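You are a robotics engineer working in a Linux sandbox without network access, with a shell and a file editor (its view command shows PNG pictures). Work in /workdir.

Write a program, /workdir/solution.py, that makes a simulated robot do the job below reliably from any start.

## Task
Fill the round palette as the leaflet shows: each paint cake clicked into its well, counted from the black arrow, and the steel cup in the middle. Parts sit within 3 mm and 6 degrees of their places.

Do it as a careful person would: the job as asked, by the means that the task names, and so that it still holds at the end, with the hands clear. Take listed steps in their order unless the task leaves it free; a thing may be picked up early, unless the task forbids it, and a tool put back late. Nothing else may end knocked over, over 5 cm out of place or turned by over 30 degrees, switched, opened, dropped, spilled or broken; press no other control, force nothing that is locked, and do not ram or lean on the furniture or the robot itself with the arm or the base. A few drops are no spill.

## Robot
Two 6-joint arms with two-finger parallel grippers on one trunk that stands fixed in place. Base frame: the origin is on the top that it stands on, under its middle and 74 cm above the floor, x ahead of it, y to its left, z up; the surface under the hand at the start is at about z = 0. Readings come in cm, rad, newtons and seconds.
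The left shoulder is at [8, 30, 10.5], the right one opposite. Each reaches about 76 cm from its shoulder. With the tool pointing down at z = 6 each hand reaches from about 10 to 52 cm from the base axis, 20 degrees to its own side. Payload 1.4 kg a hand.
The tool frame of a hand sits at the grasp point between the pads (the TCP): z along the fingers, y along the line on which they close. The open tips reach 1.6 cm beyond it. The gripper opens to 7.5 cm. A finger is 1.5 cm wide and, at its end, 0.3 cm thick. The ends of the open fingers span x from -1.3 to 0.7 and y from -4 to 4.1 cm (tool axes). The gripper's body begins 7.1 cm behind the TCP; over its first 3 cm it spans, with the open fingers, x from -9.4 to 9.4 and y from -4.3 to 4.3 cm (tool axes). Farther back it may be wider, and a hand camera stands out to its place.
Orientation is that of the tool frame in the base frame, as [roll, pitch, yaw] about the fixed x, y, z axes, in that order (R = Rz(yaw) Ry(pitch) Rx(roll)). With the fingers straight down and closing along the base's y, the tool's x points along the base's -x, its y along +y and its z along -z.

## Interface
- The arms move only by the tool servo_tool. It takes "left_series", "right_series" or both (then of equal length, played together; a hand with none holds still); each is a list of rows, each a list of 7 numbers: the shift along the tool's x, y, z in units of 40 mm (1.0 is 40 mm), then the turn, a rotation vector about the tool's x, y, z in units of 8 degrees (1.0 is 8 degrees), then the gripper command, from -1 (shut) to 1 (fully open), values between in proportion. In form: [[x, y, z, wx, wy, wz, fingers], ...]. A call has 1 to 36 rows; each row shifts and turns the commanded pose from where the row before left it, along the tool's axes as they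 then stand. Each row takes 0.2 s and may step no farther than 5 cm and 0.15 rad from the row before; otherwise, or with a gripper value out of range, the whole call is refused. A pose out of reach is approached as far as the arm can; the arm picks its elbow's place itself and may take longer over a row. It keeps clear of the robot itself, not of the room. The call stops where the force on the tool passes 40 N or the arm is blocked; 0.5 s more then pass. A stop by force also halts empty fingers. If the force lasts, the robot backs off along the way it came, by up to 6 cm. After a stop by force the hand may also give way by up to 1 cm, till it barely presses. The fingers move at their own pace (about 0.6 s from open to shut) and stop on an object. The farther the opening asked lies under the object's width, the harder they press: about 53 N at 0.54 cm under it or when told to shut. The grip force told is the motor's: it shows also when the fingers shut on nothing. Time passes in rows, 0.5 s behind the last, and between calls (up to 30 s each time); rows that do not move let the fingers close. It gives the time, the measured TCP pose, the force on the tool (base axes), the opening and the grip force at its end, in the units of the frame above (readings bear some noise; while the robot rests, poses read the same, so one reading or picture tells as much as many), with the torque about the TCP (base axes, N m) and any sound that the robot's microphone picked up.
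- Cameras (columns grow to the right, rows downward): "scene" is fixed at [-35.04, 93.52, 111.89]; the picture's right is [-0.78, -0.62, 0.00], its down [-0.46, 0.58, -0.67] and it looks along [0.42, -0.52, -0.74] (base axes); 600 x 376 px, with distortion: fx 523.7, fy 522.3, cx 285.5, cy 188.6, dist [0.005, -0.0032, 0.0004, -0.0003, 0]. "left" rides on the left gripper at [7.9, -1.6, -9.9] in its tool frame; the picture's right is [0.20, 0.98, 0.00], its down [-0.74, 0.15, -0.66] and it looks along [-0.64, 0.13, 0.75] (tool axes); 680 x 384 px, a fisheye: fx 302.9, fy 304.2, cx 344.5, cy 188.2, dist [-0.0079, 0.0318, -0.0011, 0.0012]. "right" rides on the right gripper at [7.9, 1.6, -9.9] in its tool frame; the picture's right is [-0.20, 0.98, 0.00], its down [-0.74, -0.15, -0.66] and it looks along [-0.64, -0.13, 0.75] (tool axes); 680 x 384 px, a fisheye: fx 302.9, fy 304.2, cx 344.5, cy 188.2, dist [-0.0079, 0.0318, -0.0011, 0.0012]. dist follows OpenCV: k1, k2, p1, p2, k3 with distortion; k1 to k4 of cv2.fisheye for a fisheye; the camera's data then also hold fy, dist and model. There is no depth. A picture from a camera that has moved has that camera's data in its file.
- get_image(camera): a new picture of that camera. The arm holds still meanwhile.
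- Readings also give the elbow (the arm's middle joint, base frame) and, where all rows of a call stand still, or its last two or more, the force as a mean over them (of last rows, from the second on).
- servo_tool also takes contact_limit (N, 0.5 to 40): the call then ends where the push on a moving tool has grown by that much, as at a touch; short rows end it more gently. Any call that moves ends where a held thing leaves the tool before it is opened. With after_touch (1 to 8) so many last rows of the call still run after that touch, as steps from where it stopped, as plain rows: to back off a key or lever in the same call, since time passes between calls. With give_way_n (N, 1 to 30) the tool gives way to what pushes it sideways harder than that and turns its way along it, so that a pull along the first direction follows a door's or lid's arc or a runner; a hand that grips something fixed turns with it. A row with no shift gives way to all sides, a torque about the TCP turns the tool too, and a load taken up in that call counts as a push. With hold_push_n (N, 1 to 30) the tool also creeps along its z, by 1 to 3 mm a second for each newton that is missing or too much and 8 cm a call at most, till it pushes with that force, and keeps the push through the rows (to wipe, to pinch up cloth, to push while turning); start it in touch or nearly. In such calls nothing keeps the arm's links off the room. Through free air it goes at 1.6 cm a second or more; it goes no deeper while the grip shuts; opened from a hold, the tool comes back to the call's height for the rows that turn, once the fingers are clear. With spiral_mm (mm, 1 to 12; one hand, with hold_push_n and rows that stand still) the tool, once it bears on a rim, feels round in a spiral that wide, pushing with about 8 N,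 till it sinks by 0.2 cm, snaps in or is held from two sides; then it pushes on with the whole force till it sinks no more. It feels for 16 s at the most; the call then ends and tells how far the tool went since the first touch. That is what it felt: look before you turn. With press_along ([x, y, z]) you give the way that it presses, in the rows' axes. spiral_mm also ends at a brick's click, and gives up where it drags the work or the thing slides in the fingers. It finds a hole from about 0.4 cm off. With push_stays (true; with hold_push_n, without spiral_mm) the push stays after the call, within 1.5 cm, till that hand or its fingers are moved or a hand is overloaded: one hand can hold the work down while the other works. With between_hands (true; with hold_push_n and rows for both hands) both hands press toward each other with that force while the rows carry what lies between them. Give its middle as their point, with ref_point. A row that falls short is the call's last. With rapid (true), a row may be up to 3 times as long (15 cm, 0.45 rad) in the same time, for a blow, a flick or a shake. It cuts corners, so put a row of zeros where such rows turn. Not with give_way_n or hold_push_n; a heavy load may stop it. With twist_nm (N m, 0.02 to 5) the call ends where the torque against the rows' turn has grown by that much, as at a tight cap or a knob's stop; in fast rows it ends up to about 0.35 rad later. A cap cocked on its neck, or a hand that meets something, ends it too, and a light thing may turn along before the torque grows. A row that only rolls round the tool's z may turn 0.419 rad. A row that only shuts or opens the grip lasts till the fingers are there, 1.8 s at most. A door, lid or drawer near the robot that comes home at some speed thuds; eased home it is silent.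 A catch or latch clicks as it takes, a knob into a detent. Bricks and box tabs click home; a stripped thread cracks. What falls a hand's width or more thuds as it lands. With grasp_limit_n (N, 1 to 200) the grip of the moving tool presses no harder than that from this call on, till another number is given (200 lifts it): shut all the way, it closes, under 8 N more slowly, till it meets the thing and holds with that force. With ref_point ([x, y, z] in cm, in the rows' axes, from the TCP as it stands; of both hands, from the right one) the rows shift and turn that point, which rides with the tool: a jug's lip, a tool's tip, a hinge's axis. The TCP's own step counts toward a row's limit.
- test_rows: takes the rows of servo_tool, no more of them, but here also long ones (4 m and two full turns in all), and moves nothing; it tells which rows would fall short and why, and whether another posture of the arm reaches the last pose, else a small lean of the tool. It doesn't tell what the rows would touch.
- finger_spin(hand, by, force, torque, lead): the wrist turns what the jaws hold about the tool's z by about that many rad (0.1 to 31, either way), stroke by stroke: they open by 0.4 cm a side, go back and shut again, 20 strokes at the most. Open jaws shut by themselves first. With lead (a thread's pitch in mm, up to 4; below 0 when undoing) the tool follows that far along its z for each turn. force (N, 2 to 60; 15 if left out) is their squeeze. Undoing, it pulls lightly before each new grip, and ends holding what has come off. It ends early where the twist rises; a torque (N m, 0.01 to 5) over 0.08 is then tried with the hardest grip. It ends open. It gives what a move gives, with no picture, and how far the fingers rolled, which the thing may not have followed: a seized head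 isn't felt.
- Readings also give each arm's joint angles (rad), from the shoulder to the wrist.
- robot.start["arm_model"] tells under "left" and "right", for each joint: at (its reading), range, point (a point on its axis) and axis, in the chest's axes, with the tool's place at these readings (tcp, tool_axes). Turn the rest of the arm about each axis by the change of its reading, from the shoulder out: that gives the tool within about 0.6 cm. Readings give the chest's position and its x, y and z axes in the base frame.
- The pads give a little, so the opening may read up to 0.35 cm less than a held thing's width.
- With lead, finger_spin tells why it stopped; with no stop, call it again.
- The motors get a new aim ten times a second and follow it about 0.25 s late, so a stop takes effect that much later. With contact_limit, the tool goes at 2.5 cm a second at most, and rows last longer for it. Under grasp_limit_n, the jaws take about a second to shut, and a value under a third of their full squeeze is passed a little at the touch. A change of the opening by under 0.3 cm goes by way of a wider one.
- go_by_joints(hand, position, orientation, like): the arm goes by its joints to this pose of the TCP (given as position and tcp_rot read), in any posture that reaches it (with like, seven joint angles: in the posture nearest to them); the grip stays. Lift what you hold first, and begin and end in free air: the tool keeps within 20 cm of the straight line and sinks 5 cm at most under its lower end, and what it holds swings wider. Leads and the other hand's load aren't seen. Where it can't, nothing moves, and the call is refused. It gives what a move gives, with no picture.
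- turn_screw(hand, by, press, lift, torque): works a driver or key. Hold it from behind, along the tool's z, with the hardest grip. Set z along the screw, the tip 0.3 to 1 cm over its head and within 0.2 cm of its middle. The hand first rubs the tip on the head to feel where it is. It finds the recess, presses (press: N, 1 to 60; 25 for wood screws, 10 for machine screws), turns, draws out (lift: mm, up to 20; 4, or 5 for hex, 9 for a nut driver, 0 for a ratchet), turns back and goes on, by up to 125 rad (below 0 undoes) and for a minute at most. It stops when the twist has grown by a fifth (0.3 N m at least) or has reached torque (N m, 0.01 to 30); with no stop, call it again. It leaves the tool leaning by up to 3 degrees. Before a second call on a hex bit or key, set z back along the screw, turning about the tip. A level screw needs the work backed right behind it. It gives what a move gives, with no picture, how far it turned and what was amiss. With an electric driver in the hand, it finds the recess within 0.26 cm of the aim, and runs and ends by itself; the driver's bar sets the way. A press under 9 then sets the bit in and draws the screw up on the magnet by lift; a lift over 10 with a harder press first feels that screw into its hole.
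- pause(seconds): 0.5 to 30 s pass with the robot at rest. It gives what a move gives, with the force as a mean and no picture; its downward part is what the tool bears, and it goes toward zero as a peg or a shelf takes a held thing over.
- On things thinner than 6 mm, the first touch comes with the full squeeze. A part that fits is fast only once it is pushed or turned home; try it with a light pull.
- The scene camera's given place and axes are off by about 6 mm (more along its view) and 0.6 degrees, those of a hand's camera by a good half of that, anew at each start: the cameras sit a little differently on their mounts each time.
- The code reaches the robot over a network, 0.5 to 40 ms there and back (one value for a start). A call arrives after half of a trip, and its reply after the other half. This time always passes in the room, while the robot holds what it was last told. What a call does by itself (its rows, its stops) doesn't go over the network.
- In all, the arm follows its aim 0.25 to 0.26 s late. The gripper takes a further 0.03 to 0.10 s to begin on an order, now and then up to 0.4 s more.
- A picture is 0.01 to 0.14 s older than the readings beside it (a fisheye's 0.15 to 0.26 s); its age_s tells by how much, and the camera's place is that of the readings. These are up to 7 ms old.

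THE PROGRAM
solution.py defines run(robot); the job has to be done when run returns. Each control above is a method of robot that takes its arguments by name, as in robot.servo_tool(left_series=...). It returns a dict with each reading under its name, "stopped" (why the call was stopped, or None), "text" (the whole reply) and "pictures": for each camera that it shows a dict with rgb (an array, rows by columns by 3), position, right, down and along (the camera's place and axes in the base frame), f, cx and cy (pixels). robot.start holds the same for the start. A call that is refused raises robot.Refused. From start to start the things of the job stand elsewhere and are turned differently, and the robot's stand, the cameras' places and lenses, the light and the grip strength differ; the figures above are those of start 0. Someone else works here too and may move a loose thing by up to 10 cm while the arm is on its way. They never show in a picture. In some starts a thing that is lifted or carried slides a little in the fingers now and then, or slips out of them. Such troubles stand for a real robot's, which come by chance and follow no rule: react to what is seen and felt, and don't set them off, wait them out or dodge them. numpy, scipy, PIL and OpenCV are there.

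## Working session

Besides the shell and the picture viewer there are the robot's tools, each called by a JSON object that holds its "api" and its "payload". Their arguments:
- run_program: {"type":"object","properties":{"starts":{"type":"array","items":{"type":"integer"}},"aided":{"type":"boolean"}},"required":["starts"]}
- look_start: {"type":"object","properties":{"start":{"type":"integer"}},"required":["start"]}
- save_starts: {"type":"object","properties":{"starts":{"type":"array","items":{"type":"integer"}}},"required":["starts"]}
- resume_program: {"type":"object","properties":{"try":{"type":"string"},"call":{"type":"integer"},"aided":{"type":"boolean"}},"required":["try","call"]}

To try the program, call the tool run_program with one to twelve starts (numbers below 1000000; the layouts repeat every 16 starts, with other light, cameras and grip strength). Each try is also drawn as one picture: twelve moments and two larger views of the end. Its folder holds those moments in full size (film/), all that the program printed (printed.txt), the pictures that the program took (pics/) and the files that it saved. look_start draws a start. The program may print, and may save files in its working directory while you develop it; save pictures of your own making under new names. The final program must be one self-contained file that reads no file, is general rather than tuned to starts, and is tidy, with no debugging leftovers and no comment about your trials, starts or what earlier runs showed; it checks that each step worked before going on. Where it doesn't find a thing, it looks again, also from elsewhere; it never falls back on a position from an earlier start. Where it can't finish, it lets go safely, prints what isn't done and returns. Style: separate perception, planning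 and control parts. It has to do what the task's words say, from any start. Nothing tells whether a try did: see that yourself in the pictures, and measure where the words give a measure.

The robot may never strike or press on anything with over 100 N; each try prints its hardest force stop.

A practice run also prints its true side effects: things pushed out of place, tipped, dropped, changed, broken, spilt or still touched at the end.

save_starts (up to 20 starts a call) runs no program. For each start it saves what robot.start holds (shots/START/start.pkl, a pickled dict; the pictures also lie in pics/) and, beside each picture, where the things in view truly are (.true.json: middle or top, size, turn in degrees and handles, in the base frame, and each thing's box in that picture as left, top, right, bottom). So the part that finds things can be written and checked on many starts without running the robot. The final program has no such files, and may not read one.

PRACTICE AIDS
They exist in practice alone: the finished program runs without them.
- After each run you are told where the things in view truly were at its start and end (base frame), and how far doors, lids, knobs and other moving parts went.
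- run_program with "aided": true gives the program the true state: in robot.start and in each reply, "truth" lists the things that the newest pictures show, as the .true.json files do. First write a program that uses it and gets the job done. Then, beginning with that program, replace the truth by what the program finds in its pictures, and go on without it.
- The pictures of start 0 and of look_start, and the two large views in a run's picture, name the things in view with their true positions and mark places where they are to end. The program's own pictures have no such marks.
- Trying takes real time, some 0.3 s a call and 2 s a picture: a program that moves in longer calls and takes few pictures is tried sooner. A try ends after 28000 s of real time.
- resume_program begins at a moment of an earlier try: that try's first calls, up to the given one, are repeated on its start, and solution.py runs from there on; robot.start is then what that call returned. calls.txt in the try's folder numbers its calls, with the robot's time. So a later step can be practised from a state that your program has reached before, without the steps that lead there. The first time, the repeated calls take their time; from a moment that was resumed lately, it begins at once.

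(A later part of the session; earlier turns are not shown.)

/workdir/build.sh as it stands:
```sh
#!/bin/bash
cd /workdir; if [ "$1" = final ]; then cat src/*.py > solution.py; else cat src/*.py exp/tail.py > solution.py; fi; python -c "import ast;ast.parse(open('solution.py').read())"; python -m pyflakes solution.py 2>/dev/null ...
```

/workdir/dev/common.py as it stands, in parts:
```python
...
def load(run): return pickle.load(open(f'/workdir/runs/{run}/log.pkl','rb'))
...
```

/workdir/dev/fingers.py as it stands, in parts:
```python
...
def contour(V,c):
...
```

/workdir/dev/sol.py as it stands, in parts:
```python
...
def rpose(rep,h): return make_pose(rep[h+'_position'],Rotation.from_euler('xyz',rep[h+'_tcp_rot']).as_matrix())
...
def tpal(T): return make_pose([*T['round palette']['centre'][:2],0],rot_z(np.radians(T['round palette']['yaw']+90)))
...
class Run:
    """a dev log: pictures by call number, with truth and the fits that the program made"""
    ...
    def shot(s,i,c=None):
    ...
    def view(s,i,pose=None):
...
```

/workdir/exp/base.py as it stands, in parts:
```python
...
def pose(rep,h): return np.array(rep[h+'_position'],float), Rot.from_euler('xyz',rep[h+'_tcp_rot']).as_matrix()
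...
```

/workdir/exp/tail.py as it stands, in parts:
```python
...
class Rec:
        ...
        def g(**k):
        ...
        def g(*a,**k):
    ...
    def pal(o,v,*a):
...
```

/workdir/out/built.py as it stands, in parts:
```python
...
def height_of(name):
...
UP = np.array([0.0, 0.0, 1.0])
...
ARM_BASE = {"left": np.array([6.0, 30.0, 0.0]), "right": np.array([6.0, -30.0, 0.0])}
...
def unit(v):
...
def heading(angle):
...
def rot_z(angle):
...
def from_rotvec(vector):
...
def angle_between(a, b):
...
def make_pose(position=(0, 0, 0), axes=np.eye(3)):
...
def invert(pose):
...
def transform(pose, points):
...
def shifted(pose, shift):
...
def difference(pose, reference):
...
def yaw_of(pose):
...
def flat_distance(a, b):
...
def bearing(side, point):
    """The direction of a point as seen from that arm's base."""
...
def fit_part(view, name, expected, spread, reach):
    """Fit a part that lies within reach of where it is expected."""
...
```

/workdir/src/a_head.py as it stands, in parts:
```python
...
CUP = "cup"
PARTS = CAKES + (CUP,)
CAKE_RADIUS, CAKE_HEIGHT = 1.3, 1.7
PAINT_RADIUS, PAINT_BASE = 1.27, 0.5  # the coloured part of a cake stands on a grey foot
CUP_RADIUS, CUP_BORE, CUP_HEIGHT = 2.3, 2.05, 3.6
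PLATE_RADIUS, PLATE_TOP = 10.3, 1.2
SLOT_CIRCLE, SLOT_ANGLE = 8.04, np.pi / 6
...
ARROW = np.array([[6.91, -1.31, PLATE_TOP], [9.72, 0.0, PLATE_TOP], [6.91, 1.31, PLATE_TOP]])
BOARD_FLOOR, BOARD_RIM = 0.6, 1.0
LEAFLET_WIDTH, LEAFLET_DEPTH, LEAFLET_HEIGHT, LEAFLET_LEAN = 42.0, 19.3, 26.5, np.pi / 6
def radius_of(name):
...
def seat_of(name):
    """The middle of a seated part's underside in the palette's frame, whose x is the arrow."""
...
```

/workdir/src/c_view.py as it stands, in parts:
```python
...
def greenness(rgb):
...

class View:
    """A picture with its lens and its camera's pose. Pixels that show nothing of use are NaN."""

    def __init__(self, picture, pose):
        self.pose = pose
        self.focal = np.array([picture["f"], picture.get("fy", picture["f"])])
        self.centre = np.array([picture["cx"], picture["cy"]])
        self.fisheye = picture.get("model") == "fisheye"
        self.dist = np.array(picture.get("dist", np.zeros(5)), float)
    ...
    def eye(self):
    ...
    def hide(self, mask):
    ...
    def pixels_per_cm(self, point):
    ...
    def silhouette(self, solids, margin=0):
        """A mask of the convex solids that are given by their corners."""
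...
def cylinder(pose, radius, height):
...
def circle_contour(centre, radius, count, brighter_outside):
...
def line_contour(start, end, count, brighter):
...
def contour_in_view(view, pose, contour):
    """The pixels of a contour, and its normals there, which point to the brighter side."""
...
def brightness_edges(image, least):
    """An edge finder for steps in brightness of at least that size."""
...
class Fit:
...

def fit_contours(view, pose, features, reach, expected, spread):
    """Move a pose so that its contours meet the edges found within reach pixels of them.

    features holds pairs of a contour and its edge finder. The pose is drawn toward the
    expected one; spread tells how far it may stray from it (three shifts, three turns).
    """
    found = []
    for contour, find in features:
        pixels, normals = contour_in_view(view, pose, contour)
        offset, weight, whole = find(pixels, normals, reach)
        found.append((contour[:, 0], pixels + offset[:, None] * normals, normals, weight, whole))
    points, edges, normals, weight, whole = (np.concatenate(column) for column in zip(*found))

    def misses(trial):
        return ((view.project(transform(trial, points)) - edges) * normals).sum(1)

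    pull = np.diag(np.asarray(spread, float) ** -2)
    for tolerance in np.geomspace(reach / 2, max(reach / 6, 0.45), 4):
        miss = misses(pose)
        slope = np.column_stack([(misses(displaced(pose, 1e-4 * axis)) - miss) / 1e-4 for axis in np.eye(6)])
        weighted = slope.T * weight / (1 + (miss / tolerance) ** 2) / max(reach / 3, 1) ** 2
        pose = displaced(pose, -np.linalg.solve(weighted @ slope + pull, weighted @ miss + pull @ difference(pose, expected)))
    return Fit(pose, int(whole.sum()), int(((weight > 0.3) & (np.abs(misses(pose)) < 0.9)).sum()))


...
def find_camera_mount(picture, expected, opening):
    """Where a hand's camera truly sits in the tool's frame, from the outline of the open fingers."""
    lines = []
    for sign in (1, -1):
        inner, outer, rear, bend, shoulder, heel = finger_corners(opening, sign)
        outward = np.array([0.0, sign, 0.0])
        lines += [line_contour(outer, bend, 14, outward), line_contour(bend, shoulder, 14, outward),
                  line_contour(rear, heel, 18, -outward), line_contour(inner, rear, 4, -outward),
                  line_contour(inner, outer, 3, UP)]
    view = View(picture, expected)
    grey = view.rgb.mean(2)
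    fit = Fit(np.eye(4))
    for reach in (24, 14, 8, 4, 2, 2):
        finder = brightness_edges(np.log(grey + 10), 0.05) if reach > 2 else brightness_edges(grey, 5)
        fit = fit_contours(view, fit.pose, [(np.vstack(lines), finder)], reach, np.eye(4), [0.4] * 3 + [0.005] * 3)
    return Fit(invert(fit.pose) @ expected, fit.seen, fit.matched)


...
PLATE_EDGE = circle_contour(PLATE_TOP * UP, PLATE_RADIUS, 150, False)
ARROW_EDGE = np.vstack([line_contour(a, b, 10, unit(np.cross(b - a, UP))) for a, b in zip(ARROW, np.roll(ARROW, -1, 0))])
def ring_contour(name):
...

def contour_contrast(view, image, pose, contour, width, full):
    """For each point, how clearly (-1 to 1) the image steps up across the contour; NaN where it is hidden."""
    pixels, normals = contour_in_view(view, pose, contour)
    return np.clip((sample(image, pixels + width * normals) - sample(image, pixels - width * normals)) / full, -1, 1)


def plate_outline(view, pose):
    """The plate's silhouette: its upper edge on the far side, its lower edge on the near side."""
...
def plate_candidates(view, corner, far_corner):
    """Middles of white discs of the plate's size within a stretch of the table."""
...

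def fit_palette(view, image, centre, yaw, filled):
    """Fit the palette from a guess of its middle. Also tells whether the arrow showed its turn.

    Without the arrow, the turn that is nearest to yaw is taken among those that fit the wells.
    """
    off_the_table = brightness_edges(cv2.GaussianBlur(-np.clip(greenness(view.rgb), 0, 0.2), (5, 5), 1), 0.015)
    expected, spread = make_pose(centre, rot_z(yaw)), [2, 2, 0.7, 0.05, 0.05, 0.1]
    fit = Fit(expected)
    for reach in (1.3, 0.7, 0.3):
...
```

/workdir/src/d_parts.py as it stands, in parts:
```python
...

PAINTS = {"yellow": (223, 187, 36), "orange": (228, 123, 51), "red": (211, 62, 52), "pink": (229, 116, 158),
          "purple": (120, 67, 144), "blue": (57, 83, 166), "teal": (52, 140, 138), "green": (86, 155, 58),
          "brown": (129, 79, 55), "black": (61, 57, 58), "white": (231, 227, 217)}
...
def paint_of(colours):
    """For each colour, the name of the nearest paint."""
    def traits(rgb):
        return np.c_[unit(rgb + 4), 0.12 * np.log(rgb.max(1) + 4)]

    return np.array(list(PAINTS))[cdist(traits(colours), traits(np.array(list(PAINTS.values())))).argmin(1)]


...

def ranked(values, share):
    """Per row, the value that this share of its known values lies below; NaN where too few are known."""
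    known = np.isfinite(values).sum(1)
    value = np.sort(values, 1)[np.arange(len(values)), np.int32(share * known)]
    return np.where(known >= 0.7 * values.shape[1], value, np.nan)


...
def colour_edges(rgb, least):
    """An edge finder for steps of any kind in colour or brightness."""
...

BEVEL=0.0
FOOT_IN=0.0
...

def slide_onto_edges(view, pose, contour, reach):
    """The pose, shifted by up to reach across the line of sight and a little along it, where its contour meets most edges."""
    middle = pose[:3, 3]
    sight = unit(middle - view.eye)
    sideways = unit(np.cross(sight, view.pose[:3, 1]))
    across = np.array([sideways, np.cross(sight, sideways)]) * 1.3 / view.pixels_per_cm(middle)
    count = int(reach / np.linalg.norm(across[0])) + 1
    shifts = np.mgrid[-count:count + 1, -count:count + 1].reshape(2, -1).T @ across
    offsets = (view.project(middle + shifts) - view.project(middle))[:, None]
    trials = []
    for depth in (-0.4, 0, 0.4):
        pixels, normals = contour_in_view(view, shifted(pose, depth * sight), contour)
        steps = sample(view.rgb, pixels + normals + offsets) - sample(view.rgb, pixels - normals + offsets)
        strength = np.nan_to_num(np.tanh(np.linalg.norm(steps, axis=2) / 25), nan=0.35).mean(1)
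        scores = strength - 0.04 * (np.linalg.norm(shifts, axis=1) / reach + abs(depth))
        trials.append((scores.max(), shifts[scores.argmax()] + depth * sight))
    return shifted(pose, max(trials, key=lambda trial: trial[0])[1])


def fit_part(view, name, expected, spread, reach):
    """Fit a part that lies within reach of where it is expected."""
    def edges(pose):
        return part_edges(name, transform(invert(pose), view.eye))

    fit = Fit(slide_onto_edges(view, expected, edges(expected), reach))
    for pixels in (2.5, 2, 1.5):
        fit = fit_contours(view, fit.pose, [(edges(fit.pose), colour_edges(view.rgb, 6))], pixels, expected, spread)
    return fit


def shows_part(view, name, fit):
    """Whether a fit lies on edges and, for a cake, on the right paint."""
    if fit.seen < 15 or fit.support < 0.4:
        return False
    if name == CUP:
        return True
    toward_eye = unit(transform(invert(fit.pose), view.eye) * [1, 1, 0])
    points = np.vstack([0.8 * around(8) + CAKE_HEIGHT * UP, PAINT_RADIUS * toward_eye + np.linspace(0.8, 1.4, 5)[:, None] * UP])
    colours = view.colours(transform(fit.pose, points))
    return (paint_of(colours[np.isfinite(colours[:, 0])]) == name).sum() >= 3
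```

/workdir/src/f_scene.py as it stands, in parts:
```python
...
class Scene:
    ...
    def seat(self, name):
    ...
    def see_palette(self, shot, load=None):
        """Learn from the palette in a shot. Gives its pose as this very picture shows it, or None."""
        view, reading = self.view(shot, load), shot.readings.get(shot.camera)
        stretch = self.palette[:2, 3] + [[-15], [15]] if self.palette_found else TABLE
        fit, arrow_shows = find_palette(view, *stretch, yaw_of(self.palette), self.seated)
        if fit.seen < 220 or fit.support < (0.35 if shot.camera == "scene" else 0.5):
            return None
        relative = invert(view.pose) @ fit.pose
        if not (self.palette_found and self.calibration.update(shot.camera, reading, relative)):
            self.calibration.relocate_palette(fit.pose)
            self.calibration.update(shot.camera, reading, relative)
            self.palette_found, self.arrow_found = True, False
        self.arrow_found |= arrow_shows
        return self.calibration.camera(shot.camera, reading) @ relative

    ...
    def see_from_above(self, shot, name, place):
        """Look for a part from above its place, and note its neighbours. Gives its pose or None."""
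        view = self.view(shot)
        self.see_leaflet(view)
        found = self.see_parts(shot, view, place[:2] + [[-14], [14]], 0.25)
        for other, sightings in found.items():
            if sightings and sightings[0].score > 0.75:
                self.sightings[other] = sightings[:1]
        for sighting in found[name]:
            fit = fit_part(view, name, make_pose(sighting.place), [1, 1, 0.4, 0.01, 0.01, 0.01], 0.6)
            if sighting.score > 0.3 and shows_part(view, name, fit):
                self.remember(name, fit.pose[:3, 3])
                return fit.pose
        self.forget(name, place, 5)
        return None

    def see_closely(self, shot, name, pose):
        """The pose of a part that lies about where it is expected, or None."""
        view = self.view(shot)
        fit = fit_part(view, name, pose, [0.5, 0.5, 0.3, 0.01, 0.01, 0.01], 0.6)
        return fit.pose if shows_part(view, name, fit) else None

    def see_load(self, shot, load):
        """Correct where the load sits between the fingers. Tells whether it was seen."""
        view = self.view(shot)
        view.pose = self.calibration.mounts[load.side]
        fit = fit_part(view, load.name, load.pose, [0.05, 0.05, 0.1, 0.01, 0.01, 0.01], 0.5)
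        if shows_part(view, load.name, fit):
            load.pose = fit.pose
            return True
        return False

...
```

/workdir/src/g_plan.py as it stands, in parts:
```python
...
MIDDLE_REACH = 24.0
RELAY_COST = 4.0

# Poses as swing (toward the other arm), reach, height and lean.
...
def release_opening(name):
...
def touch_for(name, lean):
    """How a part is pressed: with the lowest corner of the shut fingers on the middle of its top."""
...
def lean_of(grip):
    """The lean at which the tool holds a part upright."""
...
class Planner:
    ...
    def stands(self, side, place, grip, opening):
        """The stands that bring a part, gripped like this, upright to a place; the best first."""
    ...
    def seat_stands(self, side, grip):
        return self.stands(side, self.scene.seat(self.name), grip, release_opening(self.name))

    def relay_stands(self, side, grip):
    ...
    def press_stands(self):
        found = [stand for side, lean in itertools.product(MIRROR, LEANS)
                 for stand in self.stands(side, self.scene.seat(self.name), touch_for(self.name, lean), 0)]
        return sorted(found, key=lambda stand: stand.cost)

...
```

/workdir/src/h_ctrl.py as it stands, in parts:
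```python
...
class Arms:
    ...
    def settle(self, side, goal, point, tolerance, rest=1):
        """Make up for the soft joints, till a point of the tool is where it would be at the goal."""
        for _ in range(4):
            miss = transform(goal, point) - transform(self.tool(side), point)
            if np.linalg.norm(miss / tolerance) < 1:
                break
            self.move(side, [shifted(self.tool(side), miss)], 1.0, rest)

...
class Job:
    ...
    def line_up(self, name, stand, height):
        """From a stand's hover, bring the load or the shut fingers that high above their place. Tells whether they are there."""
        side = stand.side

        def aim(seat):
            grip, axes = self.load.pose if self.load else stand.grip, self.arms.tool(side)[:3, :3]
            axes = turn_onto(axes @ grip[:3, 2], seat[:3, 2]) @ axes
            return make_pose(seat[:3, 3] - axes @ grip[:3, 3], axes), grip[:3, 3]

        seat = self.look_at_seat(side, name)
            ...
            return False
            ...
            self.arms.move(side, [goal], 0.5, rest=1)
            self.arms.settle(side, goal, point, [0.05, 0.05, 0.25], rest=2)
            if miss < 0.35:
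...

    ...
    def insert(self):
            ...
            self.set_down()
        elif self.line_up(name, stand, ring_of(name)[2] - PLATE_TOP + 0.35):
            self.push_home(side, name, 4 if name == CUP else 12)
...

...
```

View /workdir/out/a.png

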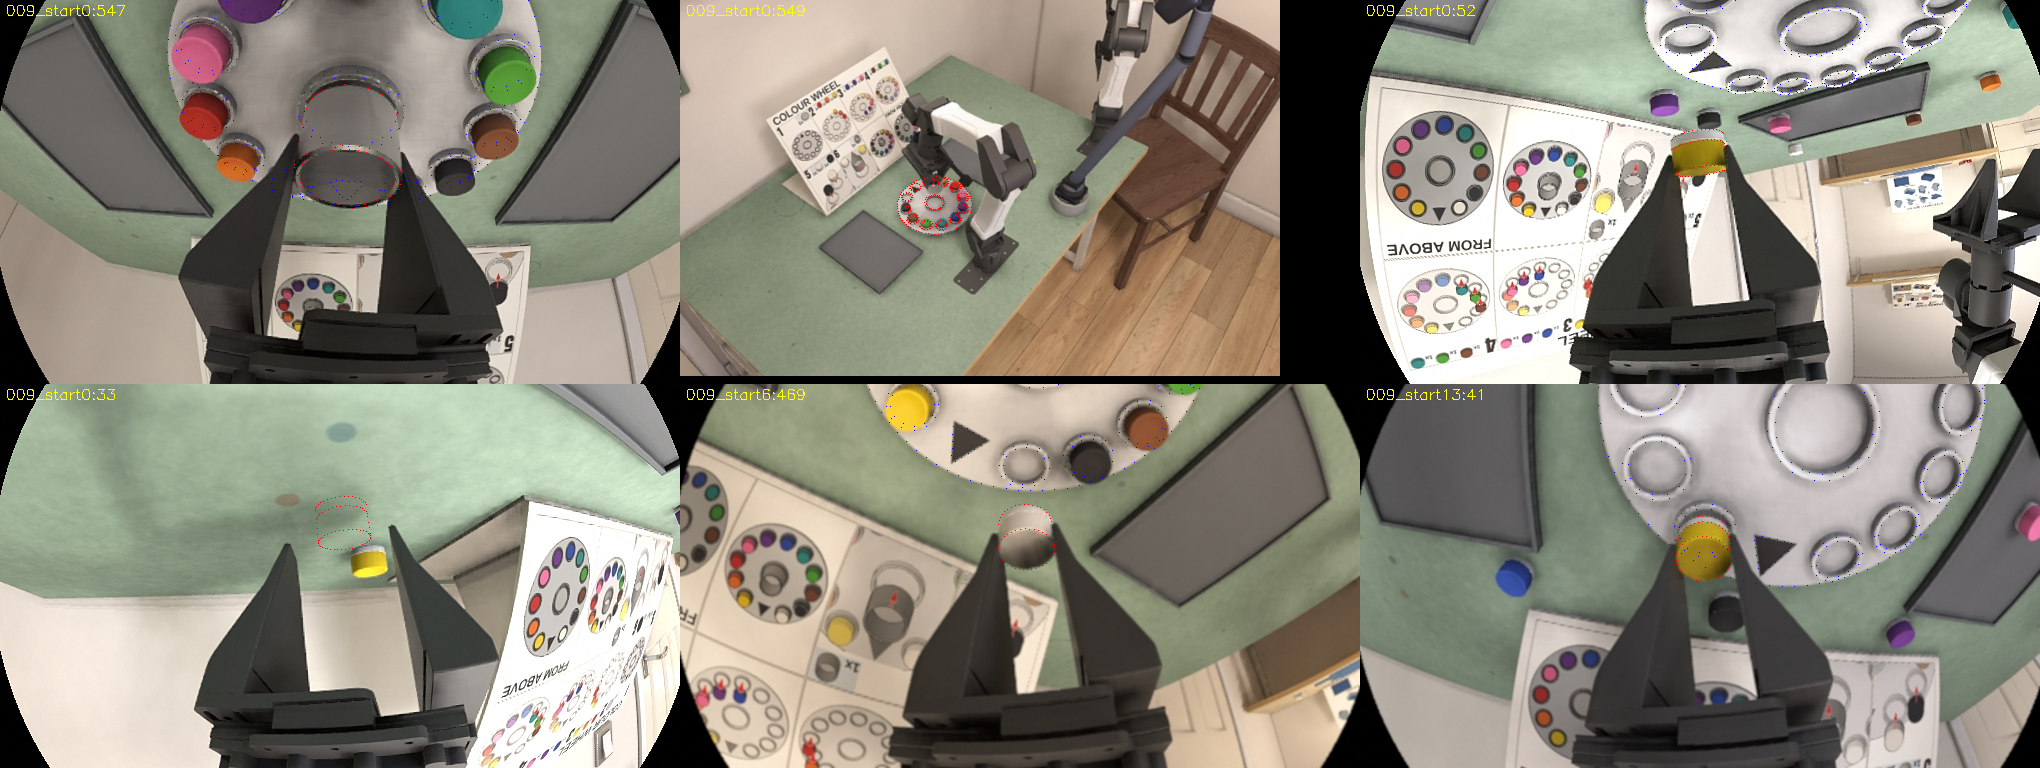

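```bash
cd /workdir; grep -A9 -m1 "^51 " runs/009_start0/out.txt | cut -c1-150; cat > dev/t_fit2.py <<'E'
from sol import *
C=pickle.load(open('out/close.pkl','rb'))
for S.PAINT_RADIUS,S.BEVEL,S.PAINT_BASE,S.FOOT_IN in ((1.27,0,.5,0),):
  R={}
  for name,i,n,v,t,held in C:
    if not held or n in('cup','white'): continue
    h=v.rgb; v.rgb=h.astype(np.float32); z=np.mean([t['centre'][2],np.mean(t['foot_top_z'])])-height_of(n)/2 if held else 1.2
    tp=make_pose([*t['centre'][:2],z]); d=unit((tp[:3,3]-v.eye)); s=unit(np.cross(UP,d))
    f=fit_part(v,n,tp,[.5,.5,.5,.002,.002,.01],.3); g=fit_part(v,n,tp,[.01,.01,.5,.1,.1,.01],.3); v.rgb=h
    R.setdefault(('high' if z>5 else 'low' if z>2 else 'push'),{}).setdefault(name+v.cam,[]).append([*((f.pose[:3,3]-tp[:3,3])@np.c_[d,s,np.cross(d,s)]),np.degrees(g.pose[:3,2]@np.cross(s,UP)),transform(invert(v.tool),t['centre'])[1]])
  for k in sorted(R):
    for kk,r in R[k].items(): print(' ',k,kk,len(r),np.mean(r,0),np.std(r,0))
E
python dev/t_fit2.py | tail -40
```

```text
51   stand right lean 0.76 turn 0.00 cost 1.08 [0.  0.  6.5] err [-0.17 -0.22  0.14]
52   fit yellow [ 0.79 -0.06  2.46] [-0.68  0.   -0.73] 59 0.78 True true [34.8, 19.2, 8.5] tilt 1
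52   pal [-0.19  0.12  0.02] [ 0.39  0.64 -0.24] 537 0.71 True
52   rel [ 0.07 -0.23  6.46] true [-0.13 -0.6   6.45] 1
54   fit yellow [ 0.8  -0.08  2.44] [-0.68  0.   -0.73] 59 0.76 True true [34.7, 19.3, 3.1] tilt 1
54   pal [-1.23  3.57  0.3 ] [ 5.38 -6.23  7.01] 740 0.18 True
56   pal [ 4.61 -2.73 -0.3 ] [-2.11  1.54  1.57] 794 0.13 False
58   pal [ 0.11  1.31 -0.03] [-2.28 -1.66 -5.43] 286 0.31 False
58 == insert yellow t 80.0
60   stand right lean 0.75 turn -0.00 cost 0.72 [0.  0.  6.5] err [-0.07 -0.27 -0.05]
  high 009_start13right 9 [ 0.35 -0.01  0.11  3.3  -0.03] [0.05 0.03 0.03 0.66 0.03]
  high 009_start13left 14 [0.31 0.02 0.14 2.56 0.02] [0.06 0.03 0.05 0.92 0.03]
  high 009_start0right 14 [ 0.36 -0.    0.12  1.44 -0.03] [0.07 0.04 0.03 0.39 0.03]
  high 009_start0left 11 [ 0.15 -0.01  0.1   2.    0.05] [0.14 0.04 0.05 1.34 0.03]
  high 009_start6right 8 [ 0.3  -0.    0.1   3.48 -0.03] [0.09 0.03 0.03 0.69 0.03]
  high 009_start6left 8 [ 0.36 -0.02  0.12  2.72  0.05] [0.02 0.03 0.03 0.98 0.03]
  low 009_start13right 8 [ 0.35 -0.02  0.09  3.46 -0.02] [0.07 0.04 0.02 0.75 0.03]
  low 009_start13left 7 [ 0.3  -0.01  0.08  3.15  0.05] [0.07 0.03 0.03 0.8  0.03]
  low 009_start0left 9 [ 0.16 -0.01  0.04  1.53  0.05] [0.13 0.03 0.03 1.03 0.03]
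  low 009_start6right 9 [ 0.33 -0.01  0.09  3.5  -0.01] [0.07 0.04 0.02 1.03 0.05]
  low 009_start6left 11 [ 0.3  -0.01  0.08  1.57  0.05] [0.07 0.04 0.03 2.07 0.03]
  push 009_start13right 4 [ 0.04 -0.02  0.03  2.76 -0.02] [0.19 0.04 0.02 0.61 0.05]
  push 009_start13left 5 [0.12 0.02 0.04 2.4  0.01] [0.05 0.05 0.02 0.93 0.04]
  push 009_start0left 5 [ 0.07 -0.    0.04  0.98  0.04] [0.04 0.05 0.02 0.94 0.05]
  push 009_start6right 7 [ 0.26 -0.01  0.07  3.07 -0.02] [0.05 0.02 0.02 0.62 0.02]
  push 009_start6left 6 [ 0.21 -0.    0.06  1.93  0.05] [0.15 0.04 0.03 0.94 0.03]
```

```bash
cd /workdir; cat > dev/t_held.py <<'E'
from sol import *
for name in sys.argv[1:]:
    R=Run(name); pal={}; A={}; grasp=None
    for k,i,n,vp,fp,sup,ok in R.ev:
        if k=='pal' and sup>.5: pal[i]=invert(fp)@vp
    for k,i,n,vp,fp,sup,ok in R.ev:
        if k!='fit' or not ok: continue
        h=list(R.log[i][2]['pictures'])[0]; M=R.cal.mounts[h]; inhand=np.linalg.norm(fp[:3,3])<6; T=R.T[i]
        if not inhand and np.linalg.norm(fp[:3,3]-vp[:3,3])<17:
            j=i+1
            while j<len(R.log) and R.log[j][0]=='servo_tool' and R.log[j][1].get(h+'_series',[[0]*7])[0][6]>-.99: j+=1
            grasp=invert(rpose(R.rep[j-1],h))@rpose(R.rep[i],h)@M@invert(vp)@fp; gn=n
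        elif inhand and i in pal and grasp is not None and gn==n and T[n]['foot_top_z'][0]<3.2:
            tool=tpal(T)@pal[i]@invert(M); c=np.array(T[n]['centre'])-height_of(n)/2*UP; fw=unit(-tool[:3,0]*[1,1,0]); B=np.c_[fw,np.cross(UP,fw),UP]
            g=grasp[:3,3]*[1,0,1]
            A.setdefault(h if n not in('cup','white') else n,[]).append([*((transform(tool,g)-c)@B),*((transform(tool,fp[:3,3])-c)@B)]); grasp=None
    for k,r in A.items(): print(name,k,len(r),np.mean(r,0),np.std(r,0))
E
python dev/t_held.py 009_start13 009_start0 009_start6 | tail -20
```

```text
009_start13 right 7 [ 0.24  0.01 -0.17  0.26 -0.07 -0.13] [0.09 0.03 0.1  0.08 0.03 0.05]
009_start13 left 3 [ 0.15 -0.04 -0.22  0.19  0.03 -0.12] [0.07 0.02 0.03 0.04 0.02 0.04]
009_start13 white 1 [ 0.22 -0.06 -0.21  0.3  -0.13 -0.16] [0. 0. 0. 0. 0. 0.]
009_start13 cup 1 [-0.67 -0.14 -0.09 -0.66 -0.21 -0.01] [0. 0. 0. 0. 0. 0.]
009_start0 left 8 [ 0.06 -0.05 -0.16  0.11  0.01 -0.08] [0.05 0.02 0.06 0.04 0.02 0.04]
009_start0 cup 1 [-0.03 -0.06 -0.04  0.02 -0.   -0.02] [0. 0. 0. 0. 0. 0.]
009_start6 right 7 [ 0.23  0.01 -0.18  0.24 -0.05 -0.18] [0.05 0.04 0.04 0.05 0.04 0.04]
009_start6 left 3 [ 0.29 -0.06 -0.18  0.29  0.02 -0.16] [0.12 0.03 0.06 0.09 0.03 0.03]
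```

```bash
cd /workdir; python - <<'E'
s=open('src/d_parts.py').read()
a=s.index('BEVEL=0.0'); b=s.index('def slide_onto_edges')
s=s[:a]+'''# The circles of a part as its rounded edges show in a picture: radius and height.
CAKE_CIRCLES = {"top": (1.245, 1.78), "paint": (1.25, 0.59), "foot": (1.27, 0.1)}
CUP_CIRCLES = {"top": (2.28, 3.68), "bore": (2.04, 3.68), "foot": (2.26, 0.1)}


def part_edges(name, eye):
    """The contour that a part shows to an eye; both are in the part's frame."""
    circles = CUP_CIRCLES if name == CUP else CAKE_CIRCLES
    radius, top = circles["top"]
    edges = []
    for kind, (size, height) in circles.items():
        if (kind, name) != ("paint", "white") and (kind != "bore" or eye[2] > top):
            circle = circle_contour(height * UP, size, 40, True)
            shows_whole = eye[2] > top if height == top else kind == "foot" and eye[2] < 0
            edges.append(circle[shows_whole | (((eye - circle[:, 0]) * circle[:, 2]).sum(1) > 0)])
    aside = np.arccos(radius / max(np.hypot(eye[0], eye[1]), radius))
    count = round(5 * np.sin(angle_between(eye, UP)))
    for side in heading(np.arctan2(eye[1], eye[0]) + np.array([-aside, aside])):
        edges.append(line_contour(radius * side + 0.5 * UP, radius * side + top * UP, count, side))
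    return np.vstack(edges)


'''+s[b:]
# move colour helpers ahead of the palette part
a=s.index('PAINTS = '); b=s.index('def ranked')
colours=s[a:b]; s=s[:a]+'\n'+s[b:]
s=s.replace("PAINT_RADIUS * toward_eye","CAKE_RADIUS * toward_eye")
s=s.replace('''    colours = view.colours(transform(fit.pose, points))
    return (paint_of(colours[np.isfinite(colours[:, 0])]) == name).sum() >= 3
''','''    return (paint_of(view.colours(transform(fit.pose, points))) == name).sum() >= 3
''')
open('src/d_parts.py','w').write(s)
colours=colours.replace('''    """For each colour, the name of the nearest paint."""''','''    """For each colour, the name of the nearest paint; an empty name where the colour is not known."""''')
colours=colours.replace('''    return np.array(list(PAINTS))[cdist(traits(colours), traits(np.array(list(PAINTS.values())))).argmin(1)]
''','''    nearest = cdist(traits(colours), traits(np.array(list(PAINTS.values())))).argmin(1)
    return np.where(np.isnan(colours[:, 0]), "", np.array(list(PAINTS))[nearest])
''')
s=open('src/c_view.py').read()
s=s.replace('class View:',colours+'class View:')
a=s.index('def fit_palette'); 
s=s[:a]+'''def turn_evidence(view, pose, filled):
    """How well a turn of the palette agrees with the arrow and with the colours of the seated cakes."""
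    width = max(0.26 * view.pixels_per_cm(pose[:3, 3]), 1.5)
    contrast = contour_contrast(view, np.log(view.rgb.max(2) + 30), pose, ARROW_EDGE, width, 0.6)
    shaped = np.nan_to_num(contrast).reshape(3, -1).mean(1).min() > 0.6
    black = paint_of(view.colours(transform(pose, [ARROW.mean(0)])))[0] == "black"
    cakes = [name for name in filled if name not in (CUP, "black", "white")]
    tops = np.reshape([seat_of(name) + CAKE_HEIGHT * UP for name in cakes], (-1, 3))
    return int(shaped and black) + sum(paint == name for paint, name in zip(paint_of(view.colours(transform(pose, tops))), cakes))


def fit_palette(view, image, guess, filled, spread):
    """Fit the rings and edges of the palette from a close guess. Also tells whether its turn showed."""
    turns = [guess @ make_pose(axes=rot_z(k * SLOT_ANGLE)) for k in range(12)]
    evidence = np.array([turn_evidence(view, pose, filled) for pose in turns])
    turn_shows = evidence.max() > np.sort(evidence)[-2]
    guess = turns[evidence.argmax()] if turn_shows else guess
    width = max(0.13 * view.pixels_per_cm(guess[:3, 3]), 1.5)
    fit = Fit(guess)
    for reach in (1.5 * width, width, width, 1.5):
        seated = [cylinder(fit.pose @ make_pose(seat_of(name) + 0.6 * UP), radius_of(name), height_of(name) - 0.6) for name in filled]
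        edges = brightness_edges(np.where(view.silhouette(seated) > 0, np.float32(np.nan), image), 0.03)
        fit = fit_contours(view, fit.pose, np.vstack([PLATE_EDGE, ARROW_EDGE, RING_EDGES]), edges, reach, guess, spread)
    return fit, turn_shows


def rough_palette(view, image, guess, spread):
    """The palette's pose from its outline, at the turn nearest to the guess among those that fit the wells."""
    off_the_table = brightness_edges(cv2.GaussianBlur(-np.clip(greenness(view.rgb), 0, 0.2), (5, 5), 1), 0.015)
    pose, scale = guess, view.pixels_per_cm(guess[:3, 3])
    for reach in (1.3, 0.7, 0.3):
        pose = fit_contours(view, pose, plate_outline(view, pose), off_the_table, max(reach * scale, 2), guess, spread).pose
    turns = [pose @ make_pose(axes=rot_z(angle)) for angle in np.arange(-0.5, 0.5, 1 / 40) * SLOT_ANGLE]
    marks = np.vstack([ARROW_EDGE, RING_EDGES])
    return max(turns, key=lambda turned: np.nansum(contour_contrast(view, image, turned, marks, max(0.13 * scale, 1), 0.15)))


def find_palette(view, expected, stretch, filled):
    """The best fit of the palette, where it is expected or else within a stretch of the table, and whether its turn showed."""
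    image, loose = np.log(view.rgb[..., 0] + 30), [2, 2, 0.7, 0.05, 0.05, 0.1]
    best = fit_palette(view, image, expected, filled, [0.3, 0.3, 0.1, 0.005, 0.005, 0.01])
    for centre in plate_candidates(view, *stretch):
        if best[0].support > 0.7:
            break
        guess = rough_palette(view, image, make_pose(centre, expected[:3, :3]), loose)
        best = max(best, fit_palette(view, image, guess, filled, loose), key=lambda found: found[0].matched - 0.25 * found[0].seen)
    return best


'''
s=s.replace('''def contour_contrast(''','''RING_EDGES = np.vstack([ring_contour(name) for name in PARTS])


def contour_contrast(''')
a=s.index('def fit_contours'); b=s.index('    def misses(trial)')
s=s[:a]+'''def fit_contours(view, pose, contour, find_edges, reach, expected, spread):
    """Move a pose so that its contour meets the edges found within reach pixels of it.

    The pose is drawn toward the expected one; spread tells how far it may stray from it (three shifts, three turns).
    """
    pixels, normals = contour_in_view(view, pose, contour)
    offset, weight, whole = find_edges(pixels, normals, reach)
    points, edges = contour[:, 0], pixels + offset[:, None] * normals

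'''+s[b:]
s=s.replace("[(np.vstack(lines), finder)], reach","np.vstack(lines), finder, reach")
open('src/c_view.py','w').write(s)
s=open('src/d_parts.py').read()
s=s.replace("[(edges(fit.pose), colour_edges(view.rgb, 6))], pixels","edges(fit.pose), colour_edges(view.rgb, 6), pixels")
open('src/d_parts.py','w').write(s)
s=open('src/a_head.py').read()
s=s.replace("PAINT_RADIUS, PAINT_BASE = 1.27, 0.5  # the coloured part of a cake stands on a grey foot\n","").replace("BOARD_FLOOR, BOARD_RIM = 0.6, 1.0","BOARD_FLOOR = 0.6")
open('src/a_head.py','w').write(s)
s=open('src/f_scene.py').read()
s=s.replace("find_palette(view, *stretch, yaw_of(self.palette), self.seated)","find_palette(view, self.palette, stretch, self.seated)").replace("fit.seen < 220 or fit.support < (0.35 if shot.camera == \"scene\" else 0.5)","fit.matched < 30 + fit.seen * (0.3 if shot.camera == \"scene\" else 0.36)")
open('src/f_scene.py','w').write(s)
E
cat > dev/t_held.py <<'E'
from sol import *
import time
for name in sys.argv[1:]:
    R=Run(name); pal={}; A={}; grasp=None; bad=[]; t0=time.time(); N=0; shows=0
    for k,i,n,vp,fp,sup,ok in R.ev:
        if k=='pal' and i>20 and R.log[i][2].get('pictures'):
            v=R.view(i,vp); T=R.T[i]; tp=tpal(T); filled=[m for m in PARTS if m in T and np.linalg.norm(transform(tp,seat_of(m)+height_of(m)/2*UP)-T[m]['centre'])<.3]
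            if v.cam!='scene' and 2<R.rep[i][v.cam+'_grip_width']<4.6 and R.rep[i][v.cam+'_finger_force']>20:
                m='cup' if R.rep[i][v.cam+'_grip_width']>4 else 'red'; L=[e[4] for e in R.ev if e[0]=='fit' and e[1]<=i and np.linalg.norm(e[4][:3,3])<6][-1]
                v.hide(v.silhouette([cylinder(v.tool@L,radius_of(m),height_of(m))],2))
            if N==0: off=fp[:3,3]-tp[:3,3]
            f,sh=find_palette(v,shifted(tp,off*[1,1,0]),tp[:2,3]+[[-15],[15]],filled); good=f.matched>=30+f.seen*(.3 if v.cam=='scene' else .36); d=difference(f.pose,tp); N+=1; shows+=sh
            if not good or np.linalg.norm(d[:3])>1.5 or abs(d[5])>.05: bad.append(f'{i}{v.cam[0]}:{f.seen},{f.support:.2f},{np.degrees(d[5]):.0f},{good:d}')
            else: pal[i]=invert(f.pose)@vp
    print(name,N,shows,round((time.time()-t0)/N,2),len(bad),*bad[:14])
    for k,i,n,vp,fp,sup,ok in R.ev:
        if k!='fit' or not ok: continue
        h=list(R.log[i][2]['pictures'])[0]; M=R.cal.mounts[h]; inhand=np.linalg.norm(fp[:3,3])<6; T=R.T[i]
        if not inhand and np.linalg.norm(fp[:3,3]-vp[:3,3])<17:
            j=i+1; fp=fit_part(R.view(i,vp),n,fp,[.5,.5,.3,.005,.005,.005],.5).pose
            while j<len(R.log) and R.log[j][0]=='servo_tool' and R.log[j][1].get(h+'_series',[[0]*7])[0][6]>-.99: j+=1
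            grasp=invert(rpose(R.rep[j-1],h))@rpose(R.rep[i],h)@M@invert(vp)@fp; gn=n
        elif inhand and i in pal and grasp is not None and gn==n and T[n]['foot_top_z'][0]<3.2:
            tool=tpal(T)@pal[i]@invert(M); c=np.array(T[n]['centre'])-height_of(n)/2*UP; fw=unit(-tool[:3,0]*[1,1,0]); B=np.c_[fw,np.cross(UP,fw),UP]
            grasp[1,3]=0; fp=fit_part(R.view(i,vp),n,grasp,[.05,.02,.1,.005,.005,.005],.5).pose
            A.setdefault(h if n not in('cup','white') else n,[]).append([*((transform(tool,grasp[:3,3])-c)@B),*((transform(tool,fp[:3,3])-c)@B)]); grasp=None
    for k,r in A.items(): print('  ',k,len(r),np.mean(r,0),np.std(r,0))
E
python dev/t_held.py 009_start13 009_start0 009_start6 2>&1 | tail -20
```

```text
009_start13 217 203 0.34 16 224s:527,0.35,-1,0 458s:0,0.00,0,0 458s:0,0.00,0,0 458s:0,0.00,0,0 458s:0,0.00,0,0 458s:0,0.00,0,0 458s:0,0.00,0,0 458s:0,0.00,0,0 458s:184,0.06,0,0 458s:295,0.09,60,0 458s:254,0.15,-120,0 458s:352,0.13,7,0 458s:274,0.12,10,0 501l:230,0.47,-0,0
   right 7 [ 0.08  0.01 -0.1   0.09 -0.01 -0.05] [0.09 0.03 0.12 0.09 0.03 0.05]
   left 4 [-0.   -0.02 -0.13  0.02 -0.01 -0.03] [0.04 0.04 0.02 0.02 0.03 0.03]
   white 1 [ 0.07 -0.06 -0.15  0.12 -0.07 -0.05] [0. 0. 0. 0. 0. 0.]
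   cup 1 [ 0.08  0.04 -0.09  0.09  0.02 -0.01] [0. 0. 0. 0. 0. 0.]
009_start0 244 194 0.38 16 56s:794,0.32,-0,0 58r:285,0.35,-1,0 65s:794,0.33,-0,0 74s:794,0.33,-0,0 83s:794,0.33,-0,0 92s:794,0.33,-0,0 94r:280,0.41,-3,0 101s:794,0.33,-0,0 110s:794,0.32,-0,0 119s:794,0.32,-0,0 128s:794,0.33,-0,0 137s:794,0.32,-0,0 146s:794,0.32,-0,0 155s:794,0.32,-0,0
   right 1 [ 0.25  0.    0.19  0.34 -0.   -0.07] [0. 0. 0. 0. 0. 0.]
   left 8 [-0.08 -0.05 -0.06 -0.04 -0.04  0.02] [0.05 0.02 0.06 0.04 0.02 0.05]
   cup 1 [ 0.05 -0.09 -0.03  0.06 -0.08 -0.  ] [0. 0. 0. 0. 0. 0.]
009_start6 199 194 0.28 0
   right 7 [ 0.08  0.01 -0.09  0.09 -0.01 -0.1 ] [0.05 0.04 0.05 0.05 0.04 0.04]
   left 3 [ 0.11 -0.06 -0.1   0.12 -0.04 -0.08] [0.09 0.02 0.05 0.07 0.03 0.04]
```

```bash
cd /workdir; cat > dev/t_drift.py <<'E'
from sol import *
for name in sys.argv[1:]:
    R=Run(name); c=0
    for i,(n,k,o) in enumerate(R.log):
        if k.get('hold_push_n')==12 and c<7:
            h='left' if 'left_series' in k else 'right'; j=i; c+=1
            while R.log[j-1][0]=='servo_tool': j-=1
            a=rpose(R.rep[j-1],h); fw=heading(bearing(h,a[:3,3])); B=np.c_[fw,np.cross(UP,fw),UP]; s=''
            for m in range(j,i+1):
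                p,q=rpose(R.rep[m-1],h),rpose(R.rep[m],h); g=p
                for r in R.log[m][1][h+'_series']: g=g@make_pose(np.array(r[:3])*4,from_rotvec(np.radians(r[3:6])*8))
                f=lambda x:'%d,%d,%d'%tuple(np.round(100*(transform(x,[.2,0,2.4])-transform(p,[.2,0,2.4]))@B))
                s+=f' [{f(g)}>{f(q)}]'
            print(h[0],int(flat_distance(a[:3,3],ARM_BASE[h])),s,'snap' in o['text'])
E
python dev/t_drift.py 009_start13 009_start6 | cut -c1-200
```

```text
r 35  [11,3,-40>-3,1,-50] [14,2,10>25,-1,6] [-11,3,4>-20,2,-10] [9,1,14>22,14,25] [-13,-14,-11>-22,-8,-14] [0,0,0>-8,-5,-58] False
r 35  [14,1,-41>16,12,-44] [-2,-11,3>-6,-6,0] [3,-5,3>6,-6,6] [0,0,0>12,0,-127] True
r 31  [30,16,-44>38,25,-40] [-8,-9,-4>-15,-7,-14] [8,-2,10>3,2,1] [4,-4,9>25,1,28] [-21,-5,-18>-34,-6,-18] [0,0,0>24,5,-110] True
r 27  [33,4,-5>31,3,-9] [0,0,0>-5,0,-55] False
r 27  [20,4,-24>23,2,-30] [0,0,0>1,-1,-56] True
r 24  [8,-25,-47>4,-28,-60] [0,0,0>-6,4,-55] False
r 24  [10,-3,-42>3,5,-33] [8,-8,-9>6,-14,-14] [2,6,5>7,10,0] [-5,-4,5>-1,-10,-1] [-4,6,6>0,10,2] [0,0,0>-2,-2,-23] False
r 35  [9,3,-3>6,-3,-18] [2,6,14>10,6,8] [-8,-1,6>1,-3,2] [-9,2,4>-5,-1,3] [0,0,0>14,3,-110] False
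r 36  [11,-2,-39>7,-8,-45] [5,6,6>16,4,3] [-11,2,3>-11,3,-2] [0,0,0>-3,8,-57] True
r 31  [5,9,-20>2,13,-10] [4,-3,-10>4,-10,-4] [0,7,-6>5,8,-14] [0,0,0>16,-3,-117] True
r 27  [3,9,9>0,7,6] [0,0,0>15,-1,-105] False
r 28  [4,5,-35>4,3,-27] [0,0,0>8,3,-66] True
l 52  [3,-3,-5>6,6,0] [-3,-9,-6>-3,-10,-2] [0,0,0>1,-8,-78] False
l 52  [20,11,-28>12,19,-43] [8,-7,16>17,-7,16] [-9,-1,-1>-9,2,2] [0,0,0>7,-6,-69] False
```

```bash
cd /workdir; python - <<'E'
import re
def sub(f,a,b):
    s=open(f).read(); assert a in s,a; open(f,'w').write(s.replace(a,b))
sub('src/f_scene.py','(0.3 if shot.camera == "scene" else 0.36)','(0.24 if shot.camera == "scene" else 0.36)')
sub('src/d_parts.py','{"top": (1.245, 1.78), "paint": (1.25, 0.59), "foot": (1.27, 0.1)}','{"top": (1.24, 1.79), "paint": (1.24, 0.61), "foot": (1.26, 0.12)}')
sub('src/d_parts.py','{"top": (2.28, 3.68), "bore": (2.04, 3.68), "foot": (2.26, 0.1)}','{"top": (2.27, 3.72), "bore": (2.03, 3.72), "foot": (2.25, 0.14)}')
sub('src/g_plan.py','''        return self.stands(side, self.scene.seat(self.name), grip, release_opening(self.name))
''','''        if lean_of(grip) > STEEPEST_LEAN_AT_SEAT:
            return []
        return self.stands(side, self.scene.seat(self.name), grip, release_opening(self.name))
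''')
sub('src/g_plan.py','''RELAY_COST = 4.0
''','''RELAY_COST = 3.0
STEEPEST_LEAN_AT_SEAT = 0.52  # beyond it the hand's camera sees the wells too flatly
''')
sub('src/g_plan.py','''                 for stand in self.stands(side, self.scene.seat(self.name), touch_for(self.name, lean), 0)]''','''                 for stand in self.seat_stands(side, touch_for(self.name, lean))]''')
sub('src/h_ctrl.py','shifted(self.tool(side), miss)','shifted(self.tool(side), 0.8 * miss)')
sub('src/h_ctrl.py','[0.05, 0.05, 0.25]','[0.07, 0.07, 0.3]')
sub('src/h_ctrl.py','PLATE_TOP + 0.35','PLATE_TOP + 0.3')
sub('src/f_scene.py','[0.05, 0.05, 0.1, 0.01, 0.01, 0.01]','[0.05, 0.03, 0.1, 0.005, 0.005, 0.005]')
sub('src/f_scene.py','[0.5, 0.5, 0.3, 0.01, 0.01, 0.01]','[0.5, 0.5, 0.3, 0.005, 0.005, 0.005]')
sub('src/f_scene.py','[1, 1, 0.4, 0.01, 0.01, 0.01]','[1, 1, 0.4, 0.002, 0.002, 0.002]')
E
cat > dev/ed.py <<'E'
def sub(f,a,b):
    f='/workdir/'+f; s=open(f).read(); assert s.count(a)>=1,a; open(f,'w').write(s.replace(a,b))
def cut(f,a,b,new):
    f='/workdir/'+f; s=open(f).read(); i=s.index(a); j=s.index(b,i+1) if b else len(s); open(f,'w').write(s[:i]+new+s[j:])
E
./build.sh
```

```text
1631 solution.py
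```

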